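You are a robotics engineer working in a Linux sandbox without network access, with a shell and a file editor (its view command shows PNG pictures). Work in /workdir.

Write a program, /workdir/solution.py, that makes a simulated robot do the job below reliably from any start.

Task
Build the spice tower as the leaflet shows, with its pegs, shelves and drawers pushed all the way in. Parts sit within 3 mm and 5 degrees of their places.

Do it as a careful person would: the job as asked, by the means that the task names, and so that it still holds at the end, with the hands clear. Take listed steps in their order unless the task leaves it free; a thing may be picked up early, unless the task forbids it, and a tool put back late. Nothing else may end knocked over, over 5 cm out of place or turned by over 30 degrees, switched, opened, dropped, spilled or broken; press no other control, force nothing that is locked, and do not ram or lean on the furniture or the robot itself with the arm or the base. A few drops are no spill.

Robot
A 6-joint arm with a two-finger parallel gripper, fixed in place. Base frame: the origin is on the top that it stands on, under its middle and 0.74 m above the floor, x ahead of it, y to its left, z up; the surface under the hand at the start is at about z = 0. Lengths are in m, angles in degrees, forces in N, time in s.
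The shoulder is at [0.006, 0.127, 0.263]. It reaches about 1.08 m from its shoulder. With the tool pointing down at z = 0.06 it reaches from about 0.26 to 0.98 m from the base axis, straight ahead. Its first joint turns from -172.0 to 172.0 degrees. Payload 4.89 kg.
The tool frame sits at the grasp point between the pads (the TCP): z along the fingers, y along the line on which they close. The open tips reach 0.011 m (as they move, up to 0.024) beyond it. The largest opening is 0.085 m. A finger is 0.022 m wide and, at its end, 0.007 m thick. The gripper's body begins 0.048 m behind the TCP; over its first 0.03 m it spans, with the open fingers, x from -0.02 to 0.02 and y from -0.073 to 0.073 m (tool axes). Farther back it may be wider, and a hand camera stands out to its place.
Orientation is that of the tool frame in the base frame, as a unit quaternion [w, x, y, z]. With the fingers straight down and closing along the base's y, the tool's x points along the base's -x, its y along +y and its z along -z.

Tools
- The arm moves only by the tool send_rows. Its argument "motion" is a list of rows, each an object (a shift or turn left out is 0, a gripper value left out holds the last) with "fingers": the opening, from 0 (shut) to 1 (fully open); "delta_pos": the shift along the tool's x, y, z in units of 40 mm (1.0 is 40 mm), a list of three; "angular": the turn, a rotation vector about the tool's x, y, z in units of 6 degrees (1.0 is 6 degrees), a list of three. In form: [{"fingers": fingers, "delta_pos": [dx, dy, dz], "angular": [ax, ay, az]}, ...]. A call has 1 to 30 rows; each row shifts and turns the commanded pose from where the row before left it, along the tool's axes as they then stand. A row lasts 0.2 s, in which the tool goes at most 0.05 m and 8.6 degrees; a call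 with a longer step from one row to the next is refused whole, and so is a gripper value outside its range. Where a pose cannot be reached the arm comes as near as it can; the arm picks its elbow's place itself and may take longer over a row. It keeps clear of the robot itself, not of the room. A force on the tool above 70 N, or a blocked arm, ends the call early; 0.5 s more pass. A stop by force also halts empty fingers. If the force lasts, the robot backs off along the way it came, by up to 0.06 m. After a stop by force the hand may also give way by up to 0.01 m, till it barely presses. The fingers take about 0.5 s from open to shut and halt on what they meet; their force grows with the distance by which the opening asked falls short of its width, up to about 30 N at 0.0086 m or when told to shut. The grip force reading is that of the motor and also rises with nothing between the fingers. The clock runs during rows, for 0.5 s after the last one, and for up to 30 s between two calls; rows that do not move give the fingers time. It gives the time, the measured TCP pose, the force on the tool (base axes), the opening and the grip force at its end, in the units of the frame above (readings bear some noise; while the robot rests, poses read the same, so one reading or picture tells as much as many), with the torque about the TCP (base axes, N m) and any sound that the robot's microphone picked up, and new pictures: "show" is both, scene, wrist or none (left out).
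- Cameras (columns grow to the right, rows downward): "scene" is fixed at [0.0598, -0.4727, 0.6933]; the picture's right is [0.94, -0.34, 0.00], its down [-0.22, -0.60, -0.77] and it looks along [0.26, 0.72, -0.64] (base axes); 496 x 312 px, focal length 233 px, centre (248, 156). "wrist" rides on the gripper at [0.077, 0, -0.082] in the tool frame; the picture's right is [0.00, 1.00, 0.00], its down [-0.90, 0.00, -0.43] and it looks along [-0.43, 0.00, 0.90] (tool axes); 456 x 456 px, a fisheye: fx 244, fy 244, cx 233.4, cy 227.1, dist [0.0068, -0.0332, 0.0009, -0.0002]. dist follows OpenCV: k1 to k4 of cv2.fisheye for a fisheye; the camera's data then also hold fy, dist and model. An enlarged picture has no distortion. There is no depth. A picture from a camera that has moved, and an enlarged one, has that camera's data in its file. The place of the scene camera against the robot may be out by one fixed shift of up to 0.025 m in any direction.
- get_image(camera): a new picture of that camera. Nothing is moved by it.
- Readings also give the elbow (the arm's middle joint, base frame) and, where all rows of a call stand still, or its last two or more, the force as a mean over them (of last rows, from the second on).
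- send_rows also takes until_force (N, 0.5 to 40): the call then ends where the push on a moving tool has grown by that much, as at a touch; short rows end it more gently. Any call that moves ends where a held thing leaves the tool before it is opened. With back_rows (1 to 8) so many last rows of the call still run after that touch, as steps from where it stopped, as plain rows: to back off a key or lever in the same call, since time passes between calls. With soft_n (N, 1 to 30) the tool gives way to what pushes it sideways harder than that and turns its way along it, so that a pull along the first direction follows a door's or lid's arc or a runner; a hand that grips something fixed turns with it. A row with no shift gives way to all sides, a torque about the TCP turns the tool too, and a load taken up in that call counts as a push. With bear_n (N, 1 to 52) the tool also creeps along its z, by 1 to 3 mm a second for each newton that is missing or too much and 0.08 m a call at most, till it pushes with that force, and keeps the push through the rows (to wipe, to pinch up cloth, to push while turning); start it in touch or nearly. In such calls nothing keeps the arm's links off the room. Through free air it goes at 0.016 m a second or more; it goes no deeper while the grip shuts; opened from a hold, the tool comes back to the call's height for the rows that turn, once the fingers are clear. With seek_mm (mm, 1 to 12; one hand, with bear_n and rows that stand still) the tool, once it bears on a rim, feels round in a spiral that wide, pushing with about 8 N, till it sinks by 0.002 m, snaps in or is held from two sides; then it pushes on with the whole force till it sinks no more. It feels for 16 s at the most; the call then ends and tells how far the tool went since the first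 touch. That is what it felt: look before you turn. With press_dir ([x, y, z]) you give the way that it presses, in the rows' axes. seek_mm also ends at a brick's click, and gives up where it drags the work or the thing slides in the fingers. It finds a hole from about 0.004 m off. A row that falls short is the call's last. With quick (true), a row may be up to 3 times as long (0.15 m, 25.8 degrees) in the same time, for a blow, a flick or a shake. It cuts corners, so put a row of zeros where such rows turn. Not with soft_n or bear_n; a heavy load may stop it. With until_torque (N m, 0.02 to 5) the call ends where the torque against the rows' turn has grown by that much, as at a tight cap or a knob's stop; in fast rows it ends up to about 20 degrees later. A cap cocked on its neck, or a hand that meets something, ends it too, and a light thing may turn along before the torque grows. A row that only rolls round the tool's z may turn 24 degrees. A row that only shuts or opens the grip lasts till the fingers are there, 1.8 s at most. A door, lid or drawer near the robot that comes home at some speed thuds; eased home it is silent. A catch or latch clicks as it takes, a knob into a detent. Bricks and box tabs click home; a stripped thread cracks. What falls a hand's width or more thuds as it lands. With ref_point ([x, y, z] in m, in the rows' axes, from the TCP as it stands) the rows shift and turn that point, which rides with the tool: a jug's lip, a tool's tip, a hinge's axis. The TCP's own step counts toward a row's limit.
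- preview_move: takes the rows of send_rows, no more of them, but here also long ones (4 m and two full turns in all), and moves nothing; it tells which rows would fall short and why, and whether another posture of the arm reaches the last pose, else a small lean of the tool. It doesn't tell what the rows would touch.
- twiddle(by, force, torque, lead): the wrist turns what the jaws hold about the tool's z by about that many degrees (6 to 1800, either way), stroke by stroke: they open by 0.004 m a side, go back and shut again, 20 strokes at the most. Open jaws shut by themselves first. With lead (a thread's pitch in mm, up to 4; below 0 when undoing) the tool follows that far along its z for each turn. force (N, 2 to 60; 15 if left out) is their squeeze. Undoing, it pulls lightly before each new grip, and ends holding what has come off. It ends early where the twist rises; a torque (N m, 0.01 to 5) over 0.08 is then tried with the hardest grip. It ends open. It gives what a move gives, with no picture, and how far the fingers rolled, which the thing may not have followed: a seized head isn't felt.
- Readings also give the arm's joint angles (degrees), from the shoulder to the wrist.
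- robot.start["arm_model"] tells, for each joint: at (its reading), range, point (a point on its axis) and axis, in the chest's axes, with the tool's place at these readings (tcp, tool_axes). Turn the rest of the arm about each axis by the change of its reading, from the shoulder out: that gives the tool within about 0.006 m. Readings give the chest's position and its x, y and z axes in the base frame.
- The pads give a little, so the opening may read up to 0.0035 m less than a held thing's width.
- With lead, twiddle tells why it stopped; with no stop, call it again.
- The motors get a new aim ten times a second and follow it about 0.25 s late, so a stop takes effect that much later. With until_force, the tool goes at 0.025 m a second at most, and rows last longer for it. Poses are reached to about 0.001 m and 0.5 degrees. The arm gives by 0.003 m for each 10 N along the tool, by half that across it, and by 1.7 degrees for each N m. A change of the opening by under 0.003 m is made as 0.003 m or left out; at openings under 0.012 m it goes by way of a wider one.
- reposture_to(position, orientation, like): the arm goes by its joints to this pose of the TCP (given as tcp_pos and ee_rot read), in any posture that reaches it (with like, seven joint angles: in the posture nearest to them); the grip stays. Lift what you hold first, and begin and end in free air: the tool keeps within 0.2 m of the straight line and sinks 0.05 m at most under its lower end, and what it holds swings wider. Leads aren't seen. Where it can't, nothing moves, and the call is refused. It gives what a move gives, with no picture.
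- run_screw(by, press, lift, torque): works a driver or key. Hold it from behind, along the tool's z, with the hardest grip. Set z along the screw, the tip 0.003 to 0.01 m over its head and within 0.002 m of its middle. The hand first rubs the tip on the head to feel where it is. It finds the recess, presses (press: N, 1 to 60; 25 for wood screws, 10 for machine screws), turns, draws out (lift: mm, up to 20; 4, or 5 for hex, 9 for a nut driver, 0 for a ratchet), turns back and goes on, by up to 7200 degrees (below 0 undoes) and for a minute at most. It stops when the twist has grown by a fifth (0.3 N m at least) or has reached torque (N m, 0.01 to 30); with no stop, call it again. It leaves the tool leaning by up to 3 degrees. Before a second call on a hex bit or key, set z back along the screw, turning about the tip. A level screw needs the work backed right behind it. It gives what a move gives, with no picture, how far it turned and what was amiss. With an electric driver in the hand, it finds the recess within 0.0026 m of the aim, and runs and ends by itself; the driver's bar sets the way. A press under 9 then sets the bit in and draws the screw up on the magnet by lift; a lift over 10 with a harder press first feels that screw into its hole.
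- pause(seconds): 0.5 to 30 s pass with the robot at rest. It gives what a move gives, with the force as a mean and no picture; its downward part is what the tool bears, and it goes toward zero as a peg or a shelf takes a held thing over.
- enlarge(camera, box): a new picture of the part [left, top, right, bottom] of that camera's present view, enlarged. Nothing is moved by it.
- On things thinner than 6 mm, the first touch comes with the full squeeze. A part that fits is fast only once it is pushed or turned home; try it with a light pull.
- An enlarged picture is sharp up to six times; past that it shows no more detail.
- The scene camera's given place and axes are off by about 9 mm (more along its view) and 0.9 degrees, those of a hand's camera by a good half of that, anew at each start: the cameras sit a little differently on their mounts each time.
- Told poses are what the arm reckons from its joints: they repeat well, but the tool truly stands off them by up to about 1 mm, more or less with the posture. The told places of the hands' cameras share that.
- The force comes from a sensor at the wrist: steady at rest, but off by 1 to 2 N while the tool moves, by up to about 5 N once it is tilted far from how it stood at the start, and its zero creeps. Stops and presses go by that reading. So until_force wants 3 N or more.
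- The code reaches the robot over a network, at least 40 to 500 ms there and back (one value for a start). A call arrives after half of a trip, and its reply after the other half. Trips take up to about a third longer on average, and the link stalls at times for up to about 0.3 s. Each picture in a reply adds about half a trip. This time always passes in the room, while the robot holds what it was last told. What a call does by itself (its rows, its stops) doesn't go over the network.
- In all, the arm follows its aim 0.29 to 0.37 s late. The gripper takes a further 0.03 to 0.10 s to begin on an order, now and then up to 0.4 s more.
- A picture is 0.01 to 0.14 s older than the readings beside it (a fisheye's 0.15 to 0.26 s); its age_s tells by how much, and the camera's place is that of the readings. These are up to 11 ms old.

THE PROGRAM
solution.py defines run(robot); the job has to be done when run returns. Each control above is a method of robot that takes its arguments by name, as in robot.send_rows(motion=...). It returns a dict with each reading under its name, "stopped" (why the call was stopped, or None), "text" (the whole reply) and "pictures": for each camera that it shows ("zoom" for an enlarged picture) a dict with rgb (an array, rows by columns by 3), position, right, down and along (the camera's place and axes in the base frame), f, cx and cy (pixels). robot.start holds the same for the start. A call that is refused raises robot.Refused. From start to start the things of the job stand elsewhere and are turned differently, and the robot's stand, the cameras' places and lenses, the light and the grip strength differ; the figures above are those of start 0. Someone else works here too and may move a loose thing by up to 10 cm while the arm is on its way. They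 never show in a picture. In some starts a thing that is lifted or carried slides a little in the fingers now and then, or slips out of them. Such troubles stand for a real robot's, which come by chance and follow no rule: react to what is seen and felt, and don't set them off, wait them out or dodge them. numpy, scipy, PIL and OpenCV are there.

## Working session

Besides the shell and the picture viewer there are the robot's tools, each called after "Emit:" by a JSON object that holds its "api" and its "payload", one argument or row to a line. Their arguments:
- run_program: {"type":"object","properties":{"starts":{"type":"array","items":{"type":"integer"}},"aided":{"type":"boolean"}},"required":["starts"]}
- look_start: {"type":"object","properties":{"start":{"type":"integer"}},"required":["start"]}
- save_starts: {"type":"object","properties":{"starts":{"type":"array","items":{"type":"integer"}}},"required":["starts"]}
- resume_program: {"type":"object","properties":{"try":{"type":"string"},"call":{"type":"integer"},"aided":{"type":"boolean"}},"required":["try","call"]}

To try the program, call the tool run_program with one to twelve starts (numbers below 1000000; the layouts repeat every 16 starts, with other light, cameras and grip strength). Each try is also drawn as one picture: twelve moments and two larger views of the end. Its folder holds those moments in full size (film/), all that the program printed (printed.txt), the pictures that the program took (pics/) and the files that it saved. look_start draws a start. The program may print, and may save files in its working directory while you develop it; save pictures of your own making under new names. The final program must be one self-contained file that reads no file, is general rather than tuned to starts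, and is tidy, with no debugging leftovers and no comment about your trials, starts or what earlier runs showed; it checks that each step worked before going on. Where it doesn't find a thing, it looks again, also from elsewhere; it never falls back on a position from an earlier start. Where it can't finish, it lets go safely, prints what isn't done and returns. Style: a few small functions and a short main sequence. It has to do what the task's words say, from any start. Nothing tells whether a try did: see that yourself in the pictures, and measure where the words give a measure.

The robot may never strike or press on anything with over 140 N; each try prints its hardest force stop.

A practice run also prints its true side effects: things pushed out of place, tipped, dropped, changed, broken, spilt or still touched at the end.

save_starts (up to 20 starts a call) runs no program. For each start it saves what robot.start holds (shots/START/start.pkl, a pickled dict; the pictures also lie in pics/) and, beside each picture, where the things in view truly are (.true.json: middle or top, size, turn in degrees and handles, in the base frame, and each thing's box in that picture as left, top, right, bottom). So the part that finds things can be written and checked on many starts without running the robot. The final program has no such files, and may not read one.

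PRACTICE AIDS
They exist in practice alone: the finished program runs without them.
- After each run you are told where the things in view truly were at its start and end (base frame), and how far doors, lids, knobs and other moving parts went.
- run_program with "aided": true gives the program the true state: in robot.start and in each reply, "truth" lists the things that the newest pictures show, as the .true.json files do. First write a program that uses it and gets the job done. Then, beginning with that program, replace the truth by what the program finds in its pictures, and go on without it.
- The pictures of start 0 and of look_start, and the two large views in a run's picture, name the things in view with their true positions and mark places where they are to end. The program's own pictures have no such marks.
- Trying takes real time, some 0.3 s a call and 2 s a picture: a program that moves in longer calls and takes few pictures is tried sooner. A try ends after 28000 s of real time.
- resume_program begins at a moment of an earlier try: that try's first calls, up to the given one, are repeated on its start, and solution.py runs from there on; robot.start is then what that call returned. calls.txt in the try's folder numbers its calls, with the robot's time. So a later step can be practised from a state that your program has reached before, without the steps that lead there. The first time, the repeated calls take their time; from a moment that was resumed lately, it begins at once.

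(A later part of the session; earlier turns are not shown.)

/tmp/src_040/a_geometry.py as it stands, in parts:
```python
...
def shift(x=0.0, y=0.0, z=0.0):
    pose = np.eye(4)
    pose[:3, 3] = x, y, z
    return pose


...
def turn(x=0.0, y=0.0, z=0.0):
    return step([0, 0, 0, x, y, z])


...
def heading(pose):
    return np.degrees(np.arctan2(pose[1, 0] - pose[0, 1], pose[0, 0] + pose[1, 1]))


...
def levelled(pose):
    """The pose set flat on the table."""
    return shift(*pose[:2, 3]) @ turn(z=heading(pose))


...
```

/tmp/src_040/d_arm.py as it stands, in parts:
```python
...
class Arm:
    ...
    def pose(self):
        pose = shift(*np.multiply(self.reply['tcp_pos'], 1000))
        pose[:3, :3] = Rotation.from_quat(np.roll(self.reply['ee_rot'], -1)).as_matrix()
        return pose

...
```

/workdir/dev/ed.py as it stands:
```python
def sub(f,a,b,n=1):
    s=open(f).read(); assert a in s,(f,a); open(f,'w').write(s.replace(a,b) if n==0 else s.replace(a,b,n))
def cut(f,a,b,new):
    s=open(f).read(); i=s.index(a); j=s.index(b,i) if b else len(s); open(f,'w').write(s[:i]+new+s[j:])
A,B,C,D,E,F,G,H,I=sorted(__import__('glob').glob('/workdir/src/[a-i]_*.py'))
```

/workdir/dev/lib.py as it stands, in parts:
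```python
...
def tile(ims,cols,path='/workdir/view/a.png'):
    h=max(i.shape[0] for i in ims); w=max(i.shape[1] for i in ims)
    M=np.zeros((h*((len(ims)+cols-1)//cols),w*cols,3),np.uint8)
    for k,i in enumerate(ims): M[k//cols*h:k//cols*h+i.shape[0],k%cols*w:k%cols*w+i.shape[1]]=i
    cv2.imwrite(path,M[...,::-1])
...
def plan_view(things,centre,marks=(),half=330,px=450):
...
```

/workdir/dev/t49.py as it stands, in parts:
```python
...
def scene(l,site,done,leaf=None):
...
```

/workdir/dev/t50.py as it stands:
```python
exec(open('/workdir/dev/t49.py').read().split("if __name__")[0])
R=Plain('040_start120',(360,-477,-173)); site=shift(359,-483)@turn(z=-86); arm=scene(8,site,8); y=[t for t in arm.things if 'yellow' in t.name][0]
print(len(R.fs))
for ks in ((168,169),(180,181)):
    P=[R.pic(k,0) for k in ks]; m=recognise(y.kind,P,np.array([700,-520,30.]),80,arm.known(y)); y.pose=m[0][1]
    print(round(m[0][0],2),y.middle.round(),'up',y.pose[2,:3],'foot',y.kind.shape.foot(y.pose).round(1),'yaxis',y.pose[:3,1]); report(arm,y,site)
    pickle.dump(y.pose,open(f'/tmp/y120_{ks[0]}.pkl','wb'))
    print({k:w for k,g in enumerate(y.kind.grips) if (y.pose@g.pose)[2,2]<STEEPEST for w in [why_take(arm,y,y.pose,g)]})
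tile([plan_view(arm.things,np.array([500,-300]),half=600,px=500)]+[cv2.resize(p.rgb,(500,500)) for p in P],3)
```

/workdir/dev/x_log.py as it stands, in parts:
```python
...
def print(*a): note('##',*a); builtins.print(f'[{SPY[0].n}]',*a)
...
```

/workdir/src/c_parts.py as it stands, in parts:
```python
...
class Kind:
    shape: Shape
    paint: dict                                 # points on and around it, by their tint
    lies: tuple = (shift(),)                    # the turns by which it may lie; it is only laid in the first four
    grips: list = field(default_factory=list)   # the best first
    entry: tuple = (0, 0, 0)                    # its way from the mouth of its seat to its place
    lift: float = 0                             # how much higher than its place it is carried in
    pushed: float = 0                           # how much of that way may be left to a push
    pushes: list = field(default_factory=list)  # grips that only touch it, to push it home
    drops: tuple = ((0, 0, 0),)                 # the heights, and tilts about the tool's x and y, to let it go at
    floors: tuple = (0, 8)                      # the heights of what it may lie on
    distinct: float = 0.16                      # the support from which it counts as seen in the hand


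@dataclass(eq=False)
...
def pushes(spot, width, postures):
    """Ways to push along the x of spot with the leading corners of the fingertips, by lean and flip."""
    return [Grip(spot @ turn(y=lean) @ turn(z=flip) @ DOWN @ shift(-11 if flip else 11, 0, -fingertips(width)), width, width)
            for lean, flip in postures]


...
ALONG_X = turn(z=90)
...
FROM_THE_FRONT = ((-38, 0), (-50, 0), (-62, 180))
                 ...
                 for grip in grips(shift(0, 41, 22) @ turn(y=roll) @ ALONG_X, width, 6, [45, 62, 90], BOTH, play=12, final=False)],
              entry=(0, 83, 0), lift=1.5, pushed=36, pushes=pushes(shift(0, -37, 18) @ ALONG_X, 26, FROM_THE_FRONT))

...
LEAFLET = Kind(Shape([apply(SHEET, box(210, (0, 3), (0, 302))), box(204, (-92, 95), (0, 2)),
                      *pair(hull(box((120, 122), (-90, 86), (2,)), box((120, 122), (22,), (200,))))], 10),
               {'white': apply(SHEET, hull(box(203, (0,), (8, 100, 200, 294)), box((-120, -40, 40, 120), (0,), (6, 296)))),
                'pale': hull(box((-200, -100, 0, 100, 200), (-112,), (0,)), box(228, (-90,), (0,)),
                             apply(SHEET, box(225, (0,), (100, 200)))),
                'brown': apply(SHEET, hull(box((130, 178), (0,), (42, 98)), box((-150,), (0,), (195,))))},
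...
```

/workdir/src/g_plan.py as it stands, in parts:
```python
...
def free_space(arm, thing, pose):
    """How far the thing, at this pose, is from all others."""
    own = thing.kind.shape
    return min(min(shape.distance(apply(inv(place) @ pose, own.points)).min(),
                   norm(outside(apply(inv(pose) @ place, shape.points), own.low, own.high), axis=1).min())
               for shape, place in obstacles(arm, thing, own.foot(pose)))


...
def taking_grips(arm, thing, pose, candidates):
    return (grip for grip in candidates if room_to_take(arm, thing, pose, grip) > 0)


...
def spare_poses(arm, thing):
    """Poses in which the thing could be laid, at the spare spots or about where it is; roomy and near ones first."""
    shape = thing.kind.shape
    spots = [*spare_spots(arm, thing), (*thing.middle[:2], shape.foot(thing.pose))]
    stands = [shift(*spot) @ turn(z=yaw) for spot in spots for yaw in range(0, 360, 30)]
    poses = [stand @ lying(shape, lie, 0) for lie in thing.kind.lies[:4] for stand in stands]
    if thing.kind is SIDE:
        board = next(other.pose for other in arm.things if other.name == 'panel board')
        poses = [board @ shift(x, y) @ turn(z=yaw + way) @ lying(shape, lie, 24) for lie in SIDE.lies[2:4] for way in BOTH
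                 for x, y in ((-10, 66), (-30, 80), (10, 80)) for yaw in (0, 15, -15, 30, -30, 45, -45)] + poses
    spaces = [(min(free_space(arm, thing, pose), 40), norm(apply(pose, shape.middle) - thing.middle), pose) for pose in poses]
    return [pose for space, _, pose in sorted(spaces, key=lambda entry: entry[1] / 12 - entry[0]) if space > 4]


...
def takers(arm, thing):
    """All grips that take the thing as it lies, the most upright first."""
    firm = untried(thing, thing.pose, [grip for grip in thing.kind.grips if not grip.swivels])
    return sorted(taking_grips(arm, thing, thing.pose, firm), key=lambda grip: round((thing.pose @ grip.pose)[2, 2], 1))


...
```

View /workdir/view/a.png

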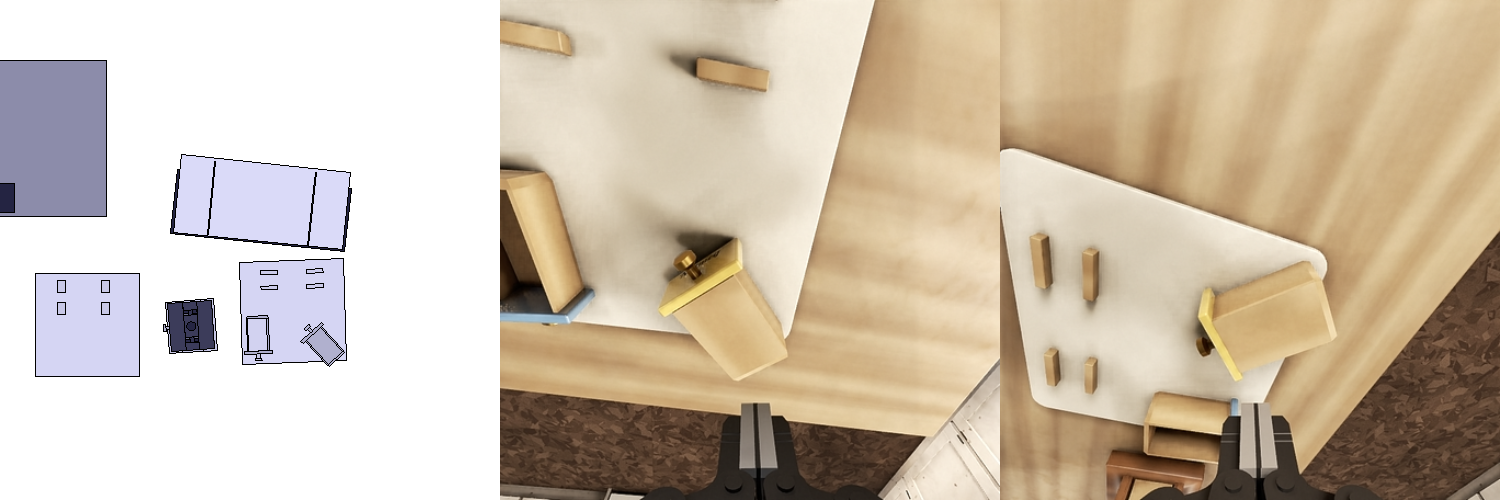

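```bash
cd /workdir && nproc && free -g | head -2 && grep -n "def lying" -A8 src/e_* && grep -n "def settled" -A14 src/e_* && grep -n "def recognise" -A60 src/e_* && grep -n "def collide" -A8 src/e_*; cat dev/t41.py | head -40
```

```text
2
               total        used        free      shared  buff/cache   available
Mem:               3           0           3           0           0           3
315:def lying(shape, lie, height):
316-    """The pose of a shape that is turned so and rests at that height, its middle over the origin."""
317-    return shape.set_on(shift(*-apply(lie, shape.middle)) @ lie, height)
318-
319-
320-def settled(kind, pose):
321-    """The pose laid level if it is too little tilted for the thing to be propped up on anything."""
322-    lean = min((pose @ inv(lie) for lie in kind.lies), key=tilt)
323-    if np.radians(tilt(lean)) * kind.shape.radius > 2:
320:def settled(kind, pose):
321-    """The pose laid level if it is too little tilted for the thing to be propped up on anything."""
322-    lean = min((pose @ inv(lie) for lie in kind.lies), key=tilt)
323-    if np.radians(tilt(lean)) * kind.shape.radius > 2:
324-        return pose
325-    return swung(pose, apply(pose, kind.shape.middle), unit(np.cross(lean[:3, 2], (0, 0, 1))) * tilt(lean))
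326-
327-
328-def scenery(things):
329-    """The (shape, pose) pairs of those things that may stand in the way of a look."""
330-    return [(thing.kind.shape, thing.pose) for thing in things if thing.name not in BOARDS]
331-
332-
333-def doubt_at_rest(shape, pose, *sigmas):
334-    """The covariance of a pose that is unsure along and about the base frame's axes through the shape's middle."""
344:def recognise(kind, pictures, centre, reach, things, askew=False):
345-    """Ratings and poses, the best first, of what looks like this kind and is none of the known things."""
346-    shape, small = kind.shape, kind.shape.radius < 150
347-    others = scenery(things)
348-    tall = [other for other in others if other[0].radius > 150]
349-    rivals = others if small else [(thing.kind.shape, thing.pose) for thing in things]
350-
351-    def rated(guess, odds, sigmas):
352-        match = fit(shape, guess, doubt_at_rest(shape, guess, *sigmas), pictures, others)
353-        return match.support + 0.25 * min(paint_support(kind, match.pose, pictures, others), 0.3) + odds, match.pose, odds
354-
355-    def best(matches):
356-        boards = [(GROUND, thing.pose) for thing in things if thing.name in BOARDS]
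357-        matches = [(rating - 0.15 * (small and any(collide(shape, pose, *other) for other in others)), pose, odds)
358-                   for rating, pose, odds in matches
359-                   if not (small and (shape.foot(pose) < -4 or any(collide(shape, pose, *board) for board in boards)))]
360-        return sorted(matches, key=lambda match: -match[0])
361-
362-    level = [rated(guess, 0, (6, 6, 8, 10, 10, 10)) for guess in (scan_askew(shape, pictures, centre, reach) if askew else [])
363-             if all(norm(apply(guess, shape.middle) - thing.middle) > 25 for thing in things if thing.kind.grips)]
364-    for rank, lie in enumerate(kind.lies):
365-        fresh = (pose for pose in scan(kind, lying(shape, lie, np.mean(kind.floors)), pictures, centre, reach, tall)
366-                 if not any(encloses(*rival, apply(pose, shape.middle)) for rival in rivals))
367-        level += [rated(guess, -0.005 * rank, (3, 3, 5, 0.5, 0.5, 3) if small else (6, 6, 1, 0.2, 0.2, 3))
368-                  for guess in itertools.islice(fresh, 2 + 5 // (1 + rank))]
369-    matches = sorted(level, key=lambda match: -match[0])
370-    for _, pose, odds in matches[:4] + level[:2] + apart(shape, matches)[1:reach // 40] if small else []:
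371-        floor = min(kind.floors, key=lambda height: abs(height - shape.foot(pose)))
372-        matches += [rated(shape.set_on(pose, floor - 0.4), odds + 0.02, (1, 1, 0.3, 0.5, 0.5, 1)),
373-                    rated(pose, odds - 0.03, (4, 4, 4, 6, 6, 4)), rated(pose, odds - 0.04, (4, 4, 4, 15, 15, 6))]
374-    for rating, pose, odds in best(matches)[:3] + apart(shape, best(matches))[1:reach // 60] if small else []:
375-        matches += [rated(pose, min(odds, -0.04), (4, 4, 6, 5, 5, 3))] if rating < 0.45 else []
376-    return [match[:2] for match in best(matches)]
377-
378-
379-def collide(shape, pose, other, place):
380-    """Whether two shapes, each at its pose, reach well into each other."""
381-    return norm(apply(pose, shape.middle) - apply(place, other.middle)) < shape.radius + other.radius and min(
382-        other.distance(apply(inv(place) @ pose, shape.points)).min(),
383-        shape.distance(apply(inv(pose) @ place, other.points)).min()) < -4.5
384-
385-
386-def encloses(shape, pose, point):
387-    local = apply(inv(pose), point)
388-    return ((local > shape.low - 2) & (local < shape.high + 2)).all()
389-
390-
391-def calibrate_on_table(camera, pictures):
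392-    """Finds the camera's colour gains from the table, which is the commonest pale thing in the pictures."""
393-    points = box(tuple(range(100, 900, 15)), tuple(range(-900, 500, 15)), (0,))
394-    seen = np.vstack([picture.colours(points[picture.shows(points)]) for picture in pictures]) @ HUES
395-    hue = usual = np.array(TINTS['pale'][0])
396-    for spread in np.linspace(1, 0.5, 8):
397-        hue = np.average(seen, 0, np.exp(-norm((seen - hue) / (0.4, 0.16, 0.1) / spread, axis=1) ** 2))
398-    camera.gains = colour_of(hue) / colour_of(usual)
399-
400-
401-def calibrate_on_pads(camera, pictures):
402-    """Finds where the camera sits from the finger pads in its pictures."""
403-    for picture, share in zip(map(copy, pictures), (1, 0.4, 0.2)):
404-        picture.hand = []
379:def collide(shape, pose, other, place):
380-    """Whether two shapes, each at its pose, reach well into each other."""
381-    return norm(apply(pose, shape.middle) - apply(place, other.middle)) < shape.radius + other.radius and min(
382-        other.distance(apply(inv(place) @ pose, shape.points)).min(),
383-        shape.distance(apply(inv(pose) @ place, other.points)).min()) < -4.5
384-
385-
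386-def encloses(shape, pose, point):
387-    local = apply(inv(pose), point)
"t41.py runs... : the laden routes of logged runs, replanned: rows, load heights, least inland; plan views to view/a.png"
exec(open('/workdir/dev/lib.py').read())
ALLK={**KINDS,'stand':STAND}
def carries(run):
    L=pickle.load(open(f'/workdir/runs/{run}/log.pkl','rb')); l=int(run.split('start')[1])%16
    for a,b in zip(L,L[1:]):
        if not a['load'] or a['load']!=b['load'] or norm(between(a['aim'],b['aim']))<90: continue
        arm=Arm(Fake(l)); arm.things=[Thing(n,ALLK[n],p,lo) for n,p,lo in b['things']]; arm.aim=a['aim']; arm.reply=dict(arm.reply,grip_width=b['w']/1000)
        arm.load=min((t for t in arm.things if t.name==a['load']),key=lambda t:norm(t.pose[:3,3]-(a['T']@a['hold'])[:3,3])); arm.hold=b['hold']
        arm.grip=min(arm.load.kind.grips,key=lambda g:norm(between(g.pose,inv(arm.hold))))
        yield arm,b['aim']
if __name__=='__main__':
  ims=[]; ALL=[]
  for run in sys.argv[1:]:
    out=[]; im=None; paths=[]
    for arm,goal in carries(run):
        t0=time.process_time(); w=arm.way_to(goal); dt=time.process_time()-t0
        if not w: out.append(arm.load.name[:2]+':none'); continue
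        sh=arm.load.kind.shape; z=np.array([sh.foot(p@arm.hold) for p in w]); m=np.array([apply(p@arm.hold,sh.middle) for p in w])
        ends=[(p,arm.clearance(p,laden=True)) for p in (arm.aim,goal)]
        out.append(f"{arm.load.name[:2]}{len(w)}:{z.mean():.0f}/{z.max():.0f},{inland(arm,m).min():.0f}"+(f"r{arm.risk(w,ends):.0f}" if arm.risk(w,ends)>60 else '')+(f'({dt:.0f}s)' if dt>3 else ''))
        ALL.append((arm.load.name.split()[-1],len(w),z.mean(),z.max(),dt)); paths.append((m,z))
    print(run[4:],*out,flush=True)
    c=[t for t in arm.things if t.kind is BASE][0].middle; im=plan_view(arm.things,c,half=450,px=450)
    for m,z in paths:
        for p,h in zip(m,z): cv2.circle(im,tuple(np.int32((p[:2]-c[:2])*(1,-1)*.5+225)),2,(int(min(h,255)),0,int(255-min(h,255))),-1)
    cv2.putText(im,run,(4,14),0,.5,(255,0,255),1); ims.append(im)
  for n in sorted({a[0] for a in ALL}): print(n,np.mean([a[1:] for a in ALL if a[0]==n],axis=0))
  tile(ims,3)
```

```bash
cd /workdir && cat dev/t10.py | head -40; cat > dev/t51.py <<'E'
exec(open('/workdir/dev/t49.py').read().split("if __name__")[0])
site=shift(654,8)@turn(z=-44); arm=scene(0,site,8); y=[t for t in arm.things if 'yellow' in t.name][0]; lf=[t for t in arm.things if t.name=='leaflet'][0]
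print(y.pose[:3,3],heading(y.pose),lf.pose[:3,3],heading(lf.pose))
y.pose=shift(1053,348)@turn(z=-72); was=levelled(lf.pose)
im=plan_view(arm.things,np.array([560,100]),half=700,px=700)
for far in range(-240,241,40):
  for back in (0,60,120):
    lf.pose=was@shift(far,back)
    print(far,back,len(takers(arm,y)),sum(1 for _ in taking_grips(arm,lf,lf.pose,LEAFLET.grips)),round(free_space(arm,lf,lf.pose)),end=' | ')
  print()
tile([im],1)
E
python3 dev/t51.py
```

```text
"t10.py n_random steps layout... : dry run of the whole plan incl. regrips, with random drops at these steps (e.g. 0,1,4)"
exec(open('/workdir/dev/lib.py').read())
import os
np.set_printoptions(precision=0,suppress=True,linewidth=200)
def settle(kind,pose):
    lie=max(kind.lies[:1 if kind is TOP and pose[2,2]>0 else 99],key=lambda l:l[2,:3]@pose[2,:3]); R=(pose@inv(lie))
    return shift(*apply(pose,kind.shape.middle)[:2],0)@turn(z=heading(R))@lying(kind.shape,lie,24 if kind is SIDE and kind.shape.foot(pose)>23 else 8*(kind.shape.foot(pose)>7.5))
def ways_ok(arm,t,g,goal):
    "is there a way to the grip and from there to the goal pose of the thing"
    arm.aim=HUB; arm.load=None; r=''
    arm.reply=dict(arm.reply,grip_width=g.opening/1000)
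    if not arm.way_to(t.pose@g.pose@shift(z=-60)): r+='!to'
    arm.reply=dict(arm.reply,grip_width=g.width/1000)
    arm.aim=lifting(t,t.pose,g)[-1]@g.pose; arm.load,arm.grip,arm.hold=t,g,inv(g.pose)
    if not arm.way_to(goal@g.pose): r+='!from'
    arm.load=None
    if r: t.tries+=[(g,t.pose)]*2
    return r
def chain(arm,loose,seat):
    out=[]
    for _ in range(7):
        t,fitting,g=choose_part(arm,loose,seat)
        if g:
            r=ways_ok(arm,t,g,short_of(t.kind,seat,norm(t.kind.entry)+40)); out.append(f'G{t.kind.grips.index(g)}'+r)
            if r: continue
            return t,out
        for t in loose:
            p=regrip_plan(arm,t,takers(arm,t),fitting)
            if p:
                r=ways_ok(arm,t,p[0],lifting(t,p[1],p[0])[-1]); out.append(f'r{t.kind.grips.index(p[0])}'+r)
                if not r: t.pose=settle(t.kind,p[1])
                break
        else:
            t=loose[0]; p=shove_plan(arm,t)
            if not p: break
            d=(p[1]-p[0])[:3,3]; t.pose=shift(*unit(d)*(norm(d)-8))@t.pose; out.append('S')
    return loose[0],out+['NONE']
def setup(l):
    arm=Arm(Fake(l)); T=layout(l); T.sort(key=lambda t:t.name!='panel board'); arm.things+=T; g={t.name:t for t in T}
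    home=g['leaflet'].pose
[962. 284.   5.] -72.0 [478. 220.   0.] 54.0
-240 0 0 0 -2 | -240 60 0 0 -7 | -240 120 0 0 -44 | 
-200 0 0 4 3 | -200 60 0 0 -2 | -200 120 0 0 -26 | 
-160 0 0 2 13 | -160 60 0 1 -2 | -160 120 0 0 -7 | 
-120 0 0 2 24 | -120 60 0 1 7 | -120 120 0 1 -2 | 
-80 0 0 6 35 | -80 60 0 1 31 | -80 120 0 1 -2 | 
-40 0 0 6 46 | -40 60 0 3 51 | -40 120 0 2 6 | 
0 0 0 5 57 | 0 60 0 5 75 | 0 120 0 2 33 | 
40 0 0 5 68 | 40 60 0 5 99 | 40 120 0 4 73 | 
80 0 0 5 81 | 80 60 0 5 131 | 80 120 0 4 113 | 
120 0 0 5 85 | 120 60 0 5 145 | 120 120 0 4 153 | 
160 0 0 5 85 | 160 60 0 5 145 | 160 120 3 4 193 | 
200 0 0 5 85 | 200 60 1 5 145 | 200 120 3 4 205 | 
240 0 0 5 85 | 240 60 0 4 145 | 240 120 0 4 205 | 
```

View /workdir/view/a.png

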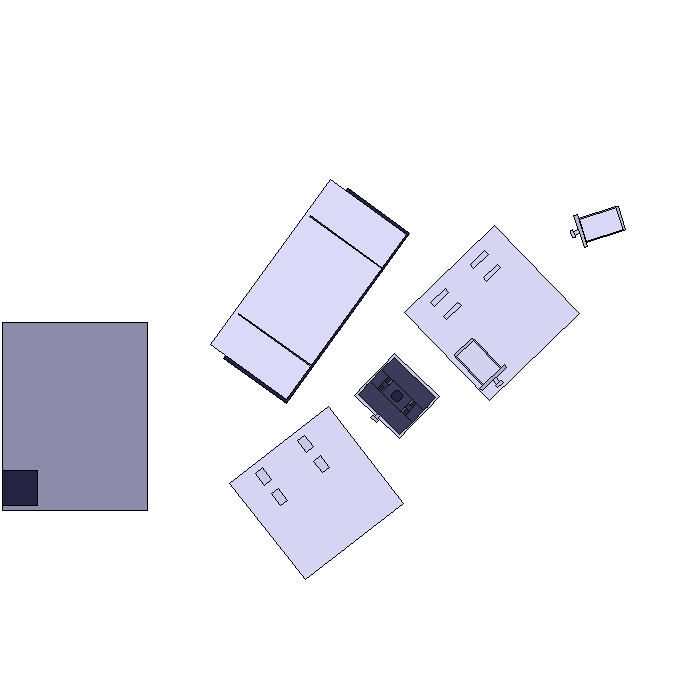

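```bash
cd /workdir && python3 - <<'E'
import cv2,numpy as np,glob
ims=[cv2.imread(glob.glob(f'/workdir/shots/{l}/pics/*scene.png')[0]) for l in range(16)]
M=np.vstack([np.hstack([cv2.resize(i,(400,252)) for i in ims[r*4:r*4+4]]) for r in range(4)])
cv2.imwrite('/workdir/view/a.png',M)
E
sed -n 40,80p dev/t10.py
```

```text
    home=g['leaflet'].pose
    d=next(w*(f+30) for f in range(60,220,20) for w in (1,-1) if not hinders(arm,g['leaflet'],home@shift(w*f,20))) if hinders(arm,g['leaflet'],home) else 0
    print(f'L{d}',end=' '); g['leaflet'].pose=home@shift(d); b=g['base']; f=f'/tmp/site{l}.pkl'
    if not os.path.exists(f): pickle.dump(b.pose if workable(arm,b.pose,3) else choose_site(arm,b)[1],open(f,'wb'))
    b.pose=pickle.load(open(f,'rb'))
    return arm,T,g
if __name__=='__main__' and len(sys.argv)>3:
  steps=[int(x) for x in sys.argv[2].split(',')]
  for l in map(int,sys.argv[3:]):
    rng=np.random.default_rng(l)
    arm,T,g=setup(l); t0=time.time(); left=list(T); out=[]; extra=[]
    site=g['base'].pose; stage=staged(arm, arm.things + [Thing('tower', assembly(3), site)])
    for t in T*3:
        fitting = [grip for name, _, place in PLAN[3:] if name == t.name for grip in fitting_grips(stage, t, site @ place)]
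        if fitting and not any(taking_grips(stage, t, t.pose, fitting if t.kind is PEG else t.kind.grips)):
            p=regrip_plan(stage,t,takers(arm,t),fitting); out.append(f"e-{t.name[:2]}{p and t.kind.grips.index(p[0])}")
            if p: t.pose=settle(t.kind,p[1])
    for n,(name,kind,place) in enumerate(PLAN):
        seat=g['base'].pose@place; loose=[t for t in left if t.name==name]
        for k in range(int(sys.argv[1]) if n in steps else 0):
            t=loose[0]; keep=t.pose
            for _ in range(200):
                li=rng.integers(len(kind.lies)) if kind is not SIDE else 2+rng.integers(2); f=rng.uniform(0,.9); xy=keep[:2,3]*(1-f)+f*seat[:2,3]+rng.normal(0,35,2)
                t.pose=shift(*xy)@turn(z=rng.uniform(0,360))@lying(kind.shape,kind.lies[li],0)
                if os.environ.get('MOVE'):
                    li=0; t.pose=keep; xy=t.middle[:2]+turn(z=rng.uniform(0,360))[:2,0]*rng.uniform(30,100)
                    if inland(arm,xy)<-45: continue
                    t.pose=shift(*xy)@turn(z=heading(keep))@lying(kind.shape,kind.lies[0],0)
                onb=any((b.kind.shape.distance(apply(inv(b.pose)@t.pose,kind.shape.points))<0).any() for b in T if b.name in BOARDS)
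                t.pose=shift(z=8*onb)@t.pose
                if free_space(arm,replace(t,name='x') if 0 else t,shift(z=.5)@t.pose)>0.5: break
            p0=t.pose; t1=time.time(); d=norm(xy-site[:2,3]); extra.append(f'{name[:2]}{li}@{d:.0f}:'+''.join(chain(arm,[t],seat)[1])+(f'({time.time()-t1:.0f}s)' if time.time()-t1>8 else ''))
            if 'NONE' in extra[-1]: cv2.imwrite(f'/tmp/fail_{l}_{n}_{k}.png',plan_view(T,site[:3,3],[(kind.shape,p0,(0,0,255)),(kind.shape,t.pose,(0,200,0)),(FORECOURT,site,(255,0,255))])); pickle.dump([(u.name,p0 if u is t else u.pose,u is t) for u in T],open(f'/tmp/fail_{l}_{n}_{k}.pkl','wb'))
            t.pose=keep; t.tries.clear()
        t,c=chain(arm,loose,seat); out.append(name[:2]+':'+''.join(c)); left.remove(t); t.pose=seat
    print(l,*out,round(time.time()-t0),*(['\n   ']+extra if extra else []),flush=True)
```

View /workdir/view/a.png

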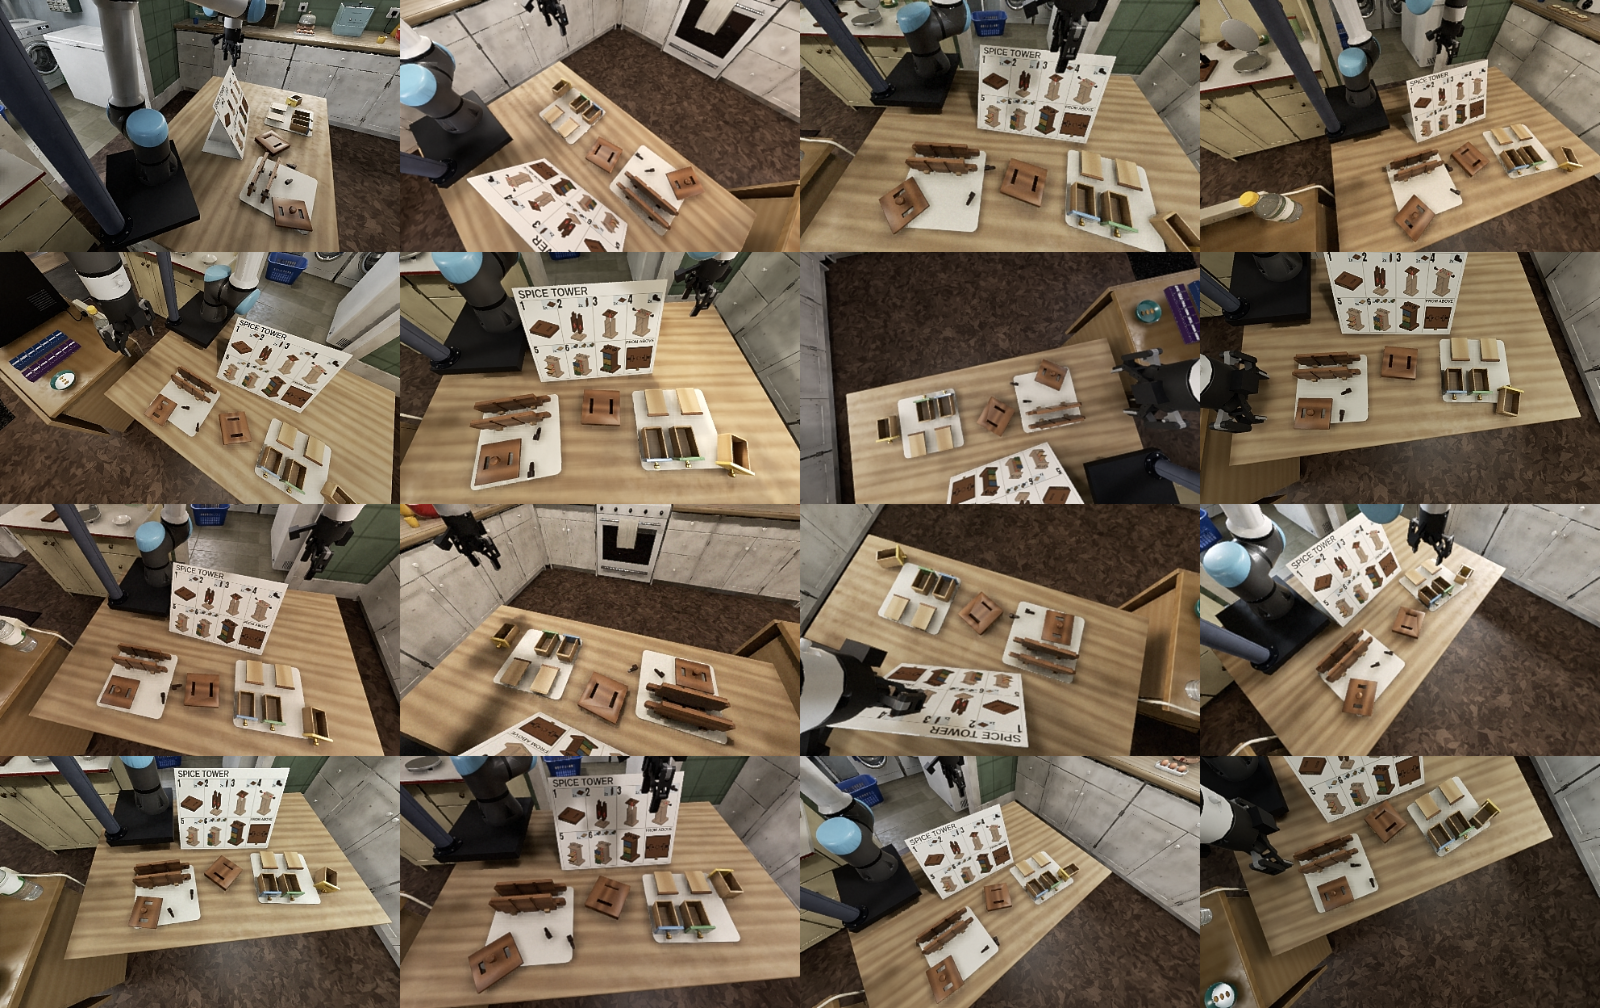

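```bash
cd /workdir && python3 - <<'E'
exec(open('dev/ed.py').read())
sub(C,"""    lies: tuple = (shift(),)                    # the turns by which it may lie; it is only laid in the first four
""","""    lies: tuple = (shift(),)                    # the turns by which it may lie
""")
sub(C,"""    distinct: float = 0.16                      # the support from which it counts as seen in the hand
""","""    distinct: float = 0.16                      # the support from which it counts as seen in the hand
    steady: int = 4                             # in so many of its lies it may be laid down
""")
sub(C,"""entry=(0, 83, 0), lift=1.5, pushed=36, pushes=pushes(shift(0, -37, 18) @ ALONG_X, 26, FROM_THE_FRONT))""",
"""entry=(0, 83, 0), lift=1.5, pushed=36, pushes=pushes(shift(0, -37, 18) @ ALONG_X, 26, FROM_THE_FRONT), steady=5)""")
sub(G,"thing.kind.lies[:4]","thing.kind.lies[:thing.kind.steady]")
E
ls /tmp/site*.pkl | wc -l; sed -i 's/^tile.*//; s/^    print({k:w.*//' dev/t50.py; python3 dev/t50.py
(timeout 560 python3 dev/t10.py 4 7,8,9 8 0 2 4 6 > /tmp/o1.txt 2>&1 &) ; timeout 500 python3 dev/t10.py 4 7,8,9 1 3 5 7 9 > /tmp/o2.txt 2>&1; cat /tmp/o1.txt /tmp/o2.txt
```

```text
16
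345
0.45 [ 695. -499.   31.] up [-0.   -0.03 -1.  ] foot 7.6 yaxis [ 0.99 -0.16 -0.03]
fitting [0, 1] takers [88, 89] plan (88, array([ 696., -498.,   55.]), array([-0.,  0., -1.])) 8
0.44 [ 672. -523.   31.] up [-0.   -0.02 -1.  ] foot 7.6 yaxis [ 0.67 -0.74 -0.02]
fitting [0, 1] takers [88] plan (88, array([ 673., -523.,   55.]), array([-0.,  0., -1.])) 7
L150 8 e-pe104 e-pe43 si:G0 si:G6 to:G0 pe:G0 pe:G5 sh:G2 sh:G1 gr:G1 ye:r2G0 bl:G1 199 
    gr1@282:G0 gr4@136:r88r83G0(18s) gr0@267:G1 gr2@288:r78r72G0(21s) ye4@407:r88r82G0(17s) ye4@282:r88r82G0(18s) ye4@421:r110r88r82G0(30s) ye2@277:r78r20G1(16s) bl3@97:r65G0(8s) bl0@244:G1 bl4@163:r84G0 bl0@140:G0
L0 0 e-pe43 e-pe12 si:G0 si:G6 to:G0 pe:G0 pe:G0 sh:G1 sh:G1 gr:r2G0 ye:G1 bl:r2G0 193 
    gr1@297:r60G0 gr3@250:r22G1 gr3@266:Sr64G0(10s) gr2@284:r74G0(11s) ye4@342:r84G0(16s) ye1@219:r60G0 ye2@321:r78r20G0(16s) ye3@441:SSSSr68r64G0(22s) bl4@270:r84G0(11s) bl3@157:r22G1(9s) bl0@122:r8G0(9s) bl1@120:r61G0
L0 1 e-pe0 si:G17 si:G8 to:G6 pe:G0 pe:G0 sh:G1 sh:G1 gr:G1 ye:G1 bl:G1 108 
    gr4@293:r84G0 gr1@130:G0 gr3@229:r64G1 gr3@262:r65G0 ye0@278:G1 ye1@309:r61G1 ye3@359:r64G1 ye4@263:r84G0 bl4@157:r84G1 bl1@186:r60G1 bl0@145:G1 bl4@130:r84G1(9s)
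L0 3 e-pe43 e-ye16 si:G0 si:G2 to:G0 pe:G0 pe:G0 sh:G1 sh:G1 gr:r2G1 ye:G1 bl:G1 181 
    gr0@302:r2G0 gr1@265:r60G0 gr1@320:r60G0(10s) gr3@263:r68r64G0(18s) ye2@109:r20G1 ye1@147:G0(8s) ye1@135:r60G0(13s) ye1@108:r56G0 bl1@193:r60G0 bl2@166:r78r72G0(24s) bl3@174:r68r64G0(22s) bl0@191:G1
L150 5 si:G0 si:G2 to:G0 pe:G0 pe:G1 sh:G2 sh:G0 gr:G1 ye:r2G0 bl:G1 175 
    gr3@245:r68r62G0(17s) gr0@252:r3G0(10s) gr2@242:r78r72G0(17s) gr1@274:G0 ye3@300:r68r62G0(18s) ye4@372:r88r82G0(18s) ye0@315:r2G1 ye2@320:r78r72G0(15s) bl0@131:G0 bl1@135:r60G0(9s) bl4@130:r84G0(10s) bl1@116:r81G0
```

```bash
cd /workdir; pkill -f t10.py; cat /tmp/o1.txt /tmp/o2.txt | grep -c NONE; grep -n steady src/*; cat runs/040_start115/printed.txt | cut -c1-160 | head -20; cat runs/040_start112/printed.txt | cut -c1-160 | head -20
```

```text
0
src/c_parts.py:25:    steady: int = 4                             # in so many of its lies it may be laid down
src/c_parts.py:134:              entry=(0, 83, 0), lift=1.5, pushed=36, pushes=pushes(shift(0, -37, 18) @ ALONG_X, 26, FROM_THE_FRONT), steady=5)
src/g_plan.py:132:    poses = [stand @ lying(shape, lie, 0) for lie in thing.kind.lies[:thing.kind.steady] for stand in stands]
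Setback: the peg slipped out of the fingers.
Setback: the peg is nowhere to be seen.
Setback: the peg is nowhere to be seen.
Setback: the peg is nowhere to be seen.
Setback: the peg is not in its place.
Setback: the peg is not where it was.
Not done: peg, peg, shelf, shelf, green drawer, yellow drawer, blue drawer
Setback: the peg slipped out of the fingers.
Setback: the peg is not in its place.
Setback: the shelf is not where it was.
Setback: the yellow drawer is not where it was.
Setback: the yellow drawer cannot be taken the right way.
Setback: the yellow drawer cannot be taken the right way.
Setback: the yellow drawer cannot be taken the right way.
Setback: the yellow drawer cannot be taken the right way.
Setback: the yellow drawer cannot be taken the right way.
Setback: the yellow drawer cannot be taken the right way.
Setback: the yellow drawer cannot be taken the right way.
Setback: the yellow drawer cannot be taken the right way.
Setback: the yellow drawer cannot be taken the right way.
Setback: the yellow drawer cannot be taken the right way.
Setback: the yellow drawer cannot be taken the right way.
Not done: yellow drawer, blue drawer
```

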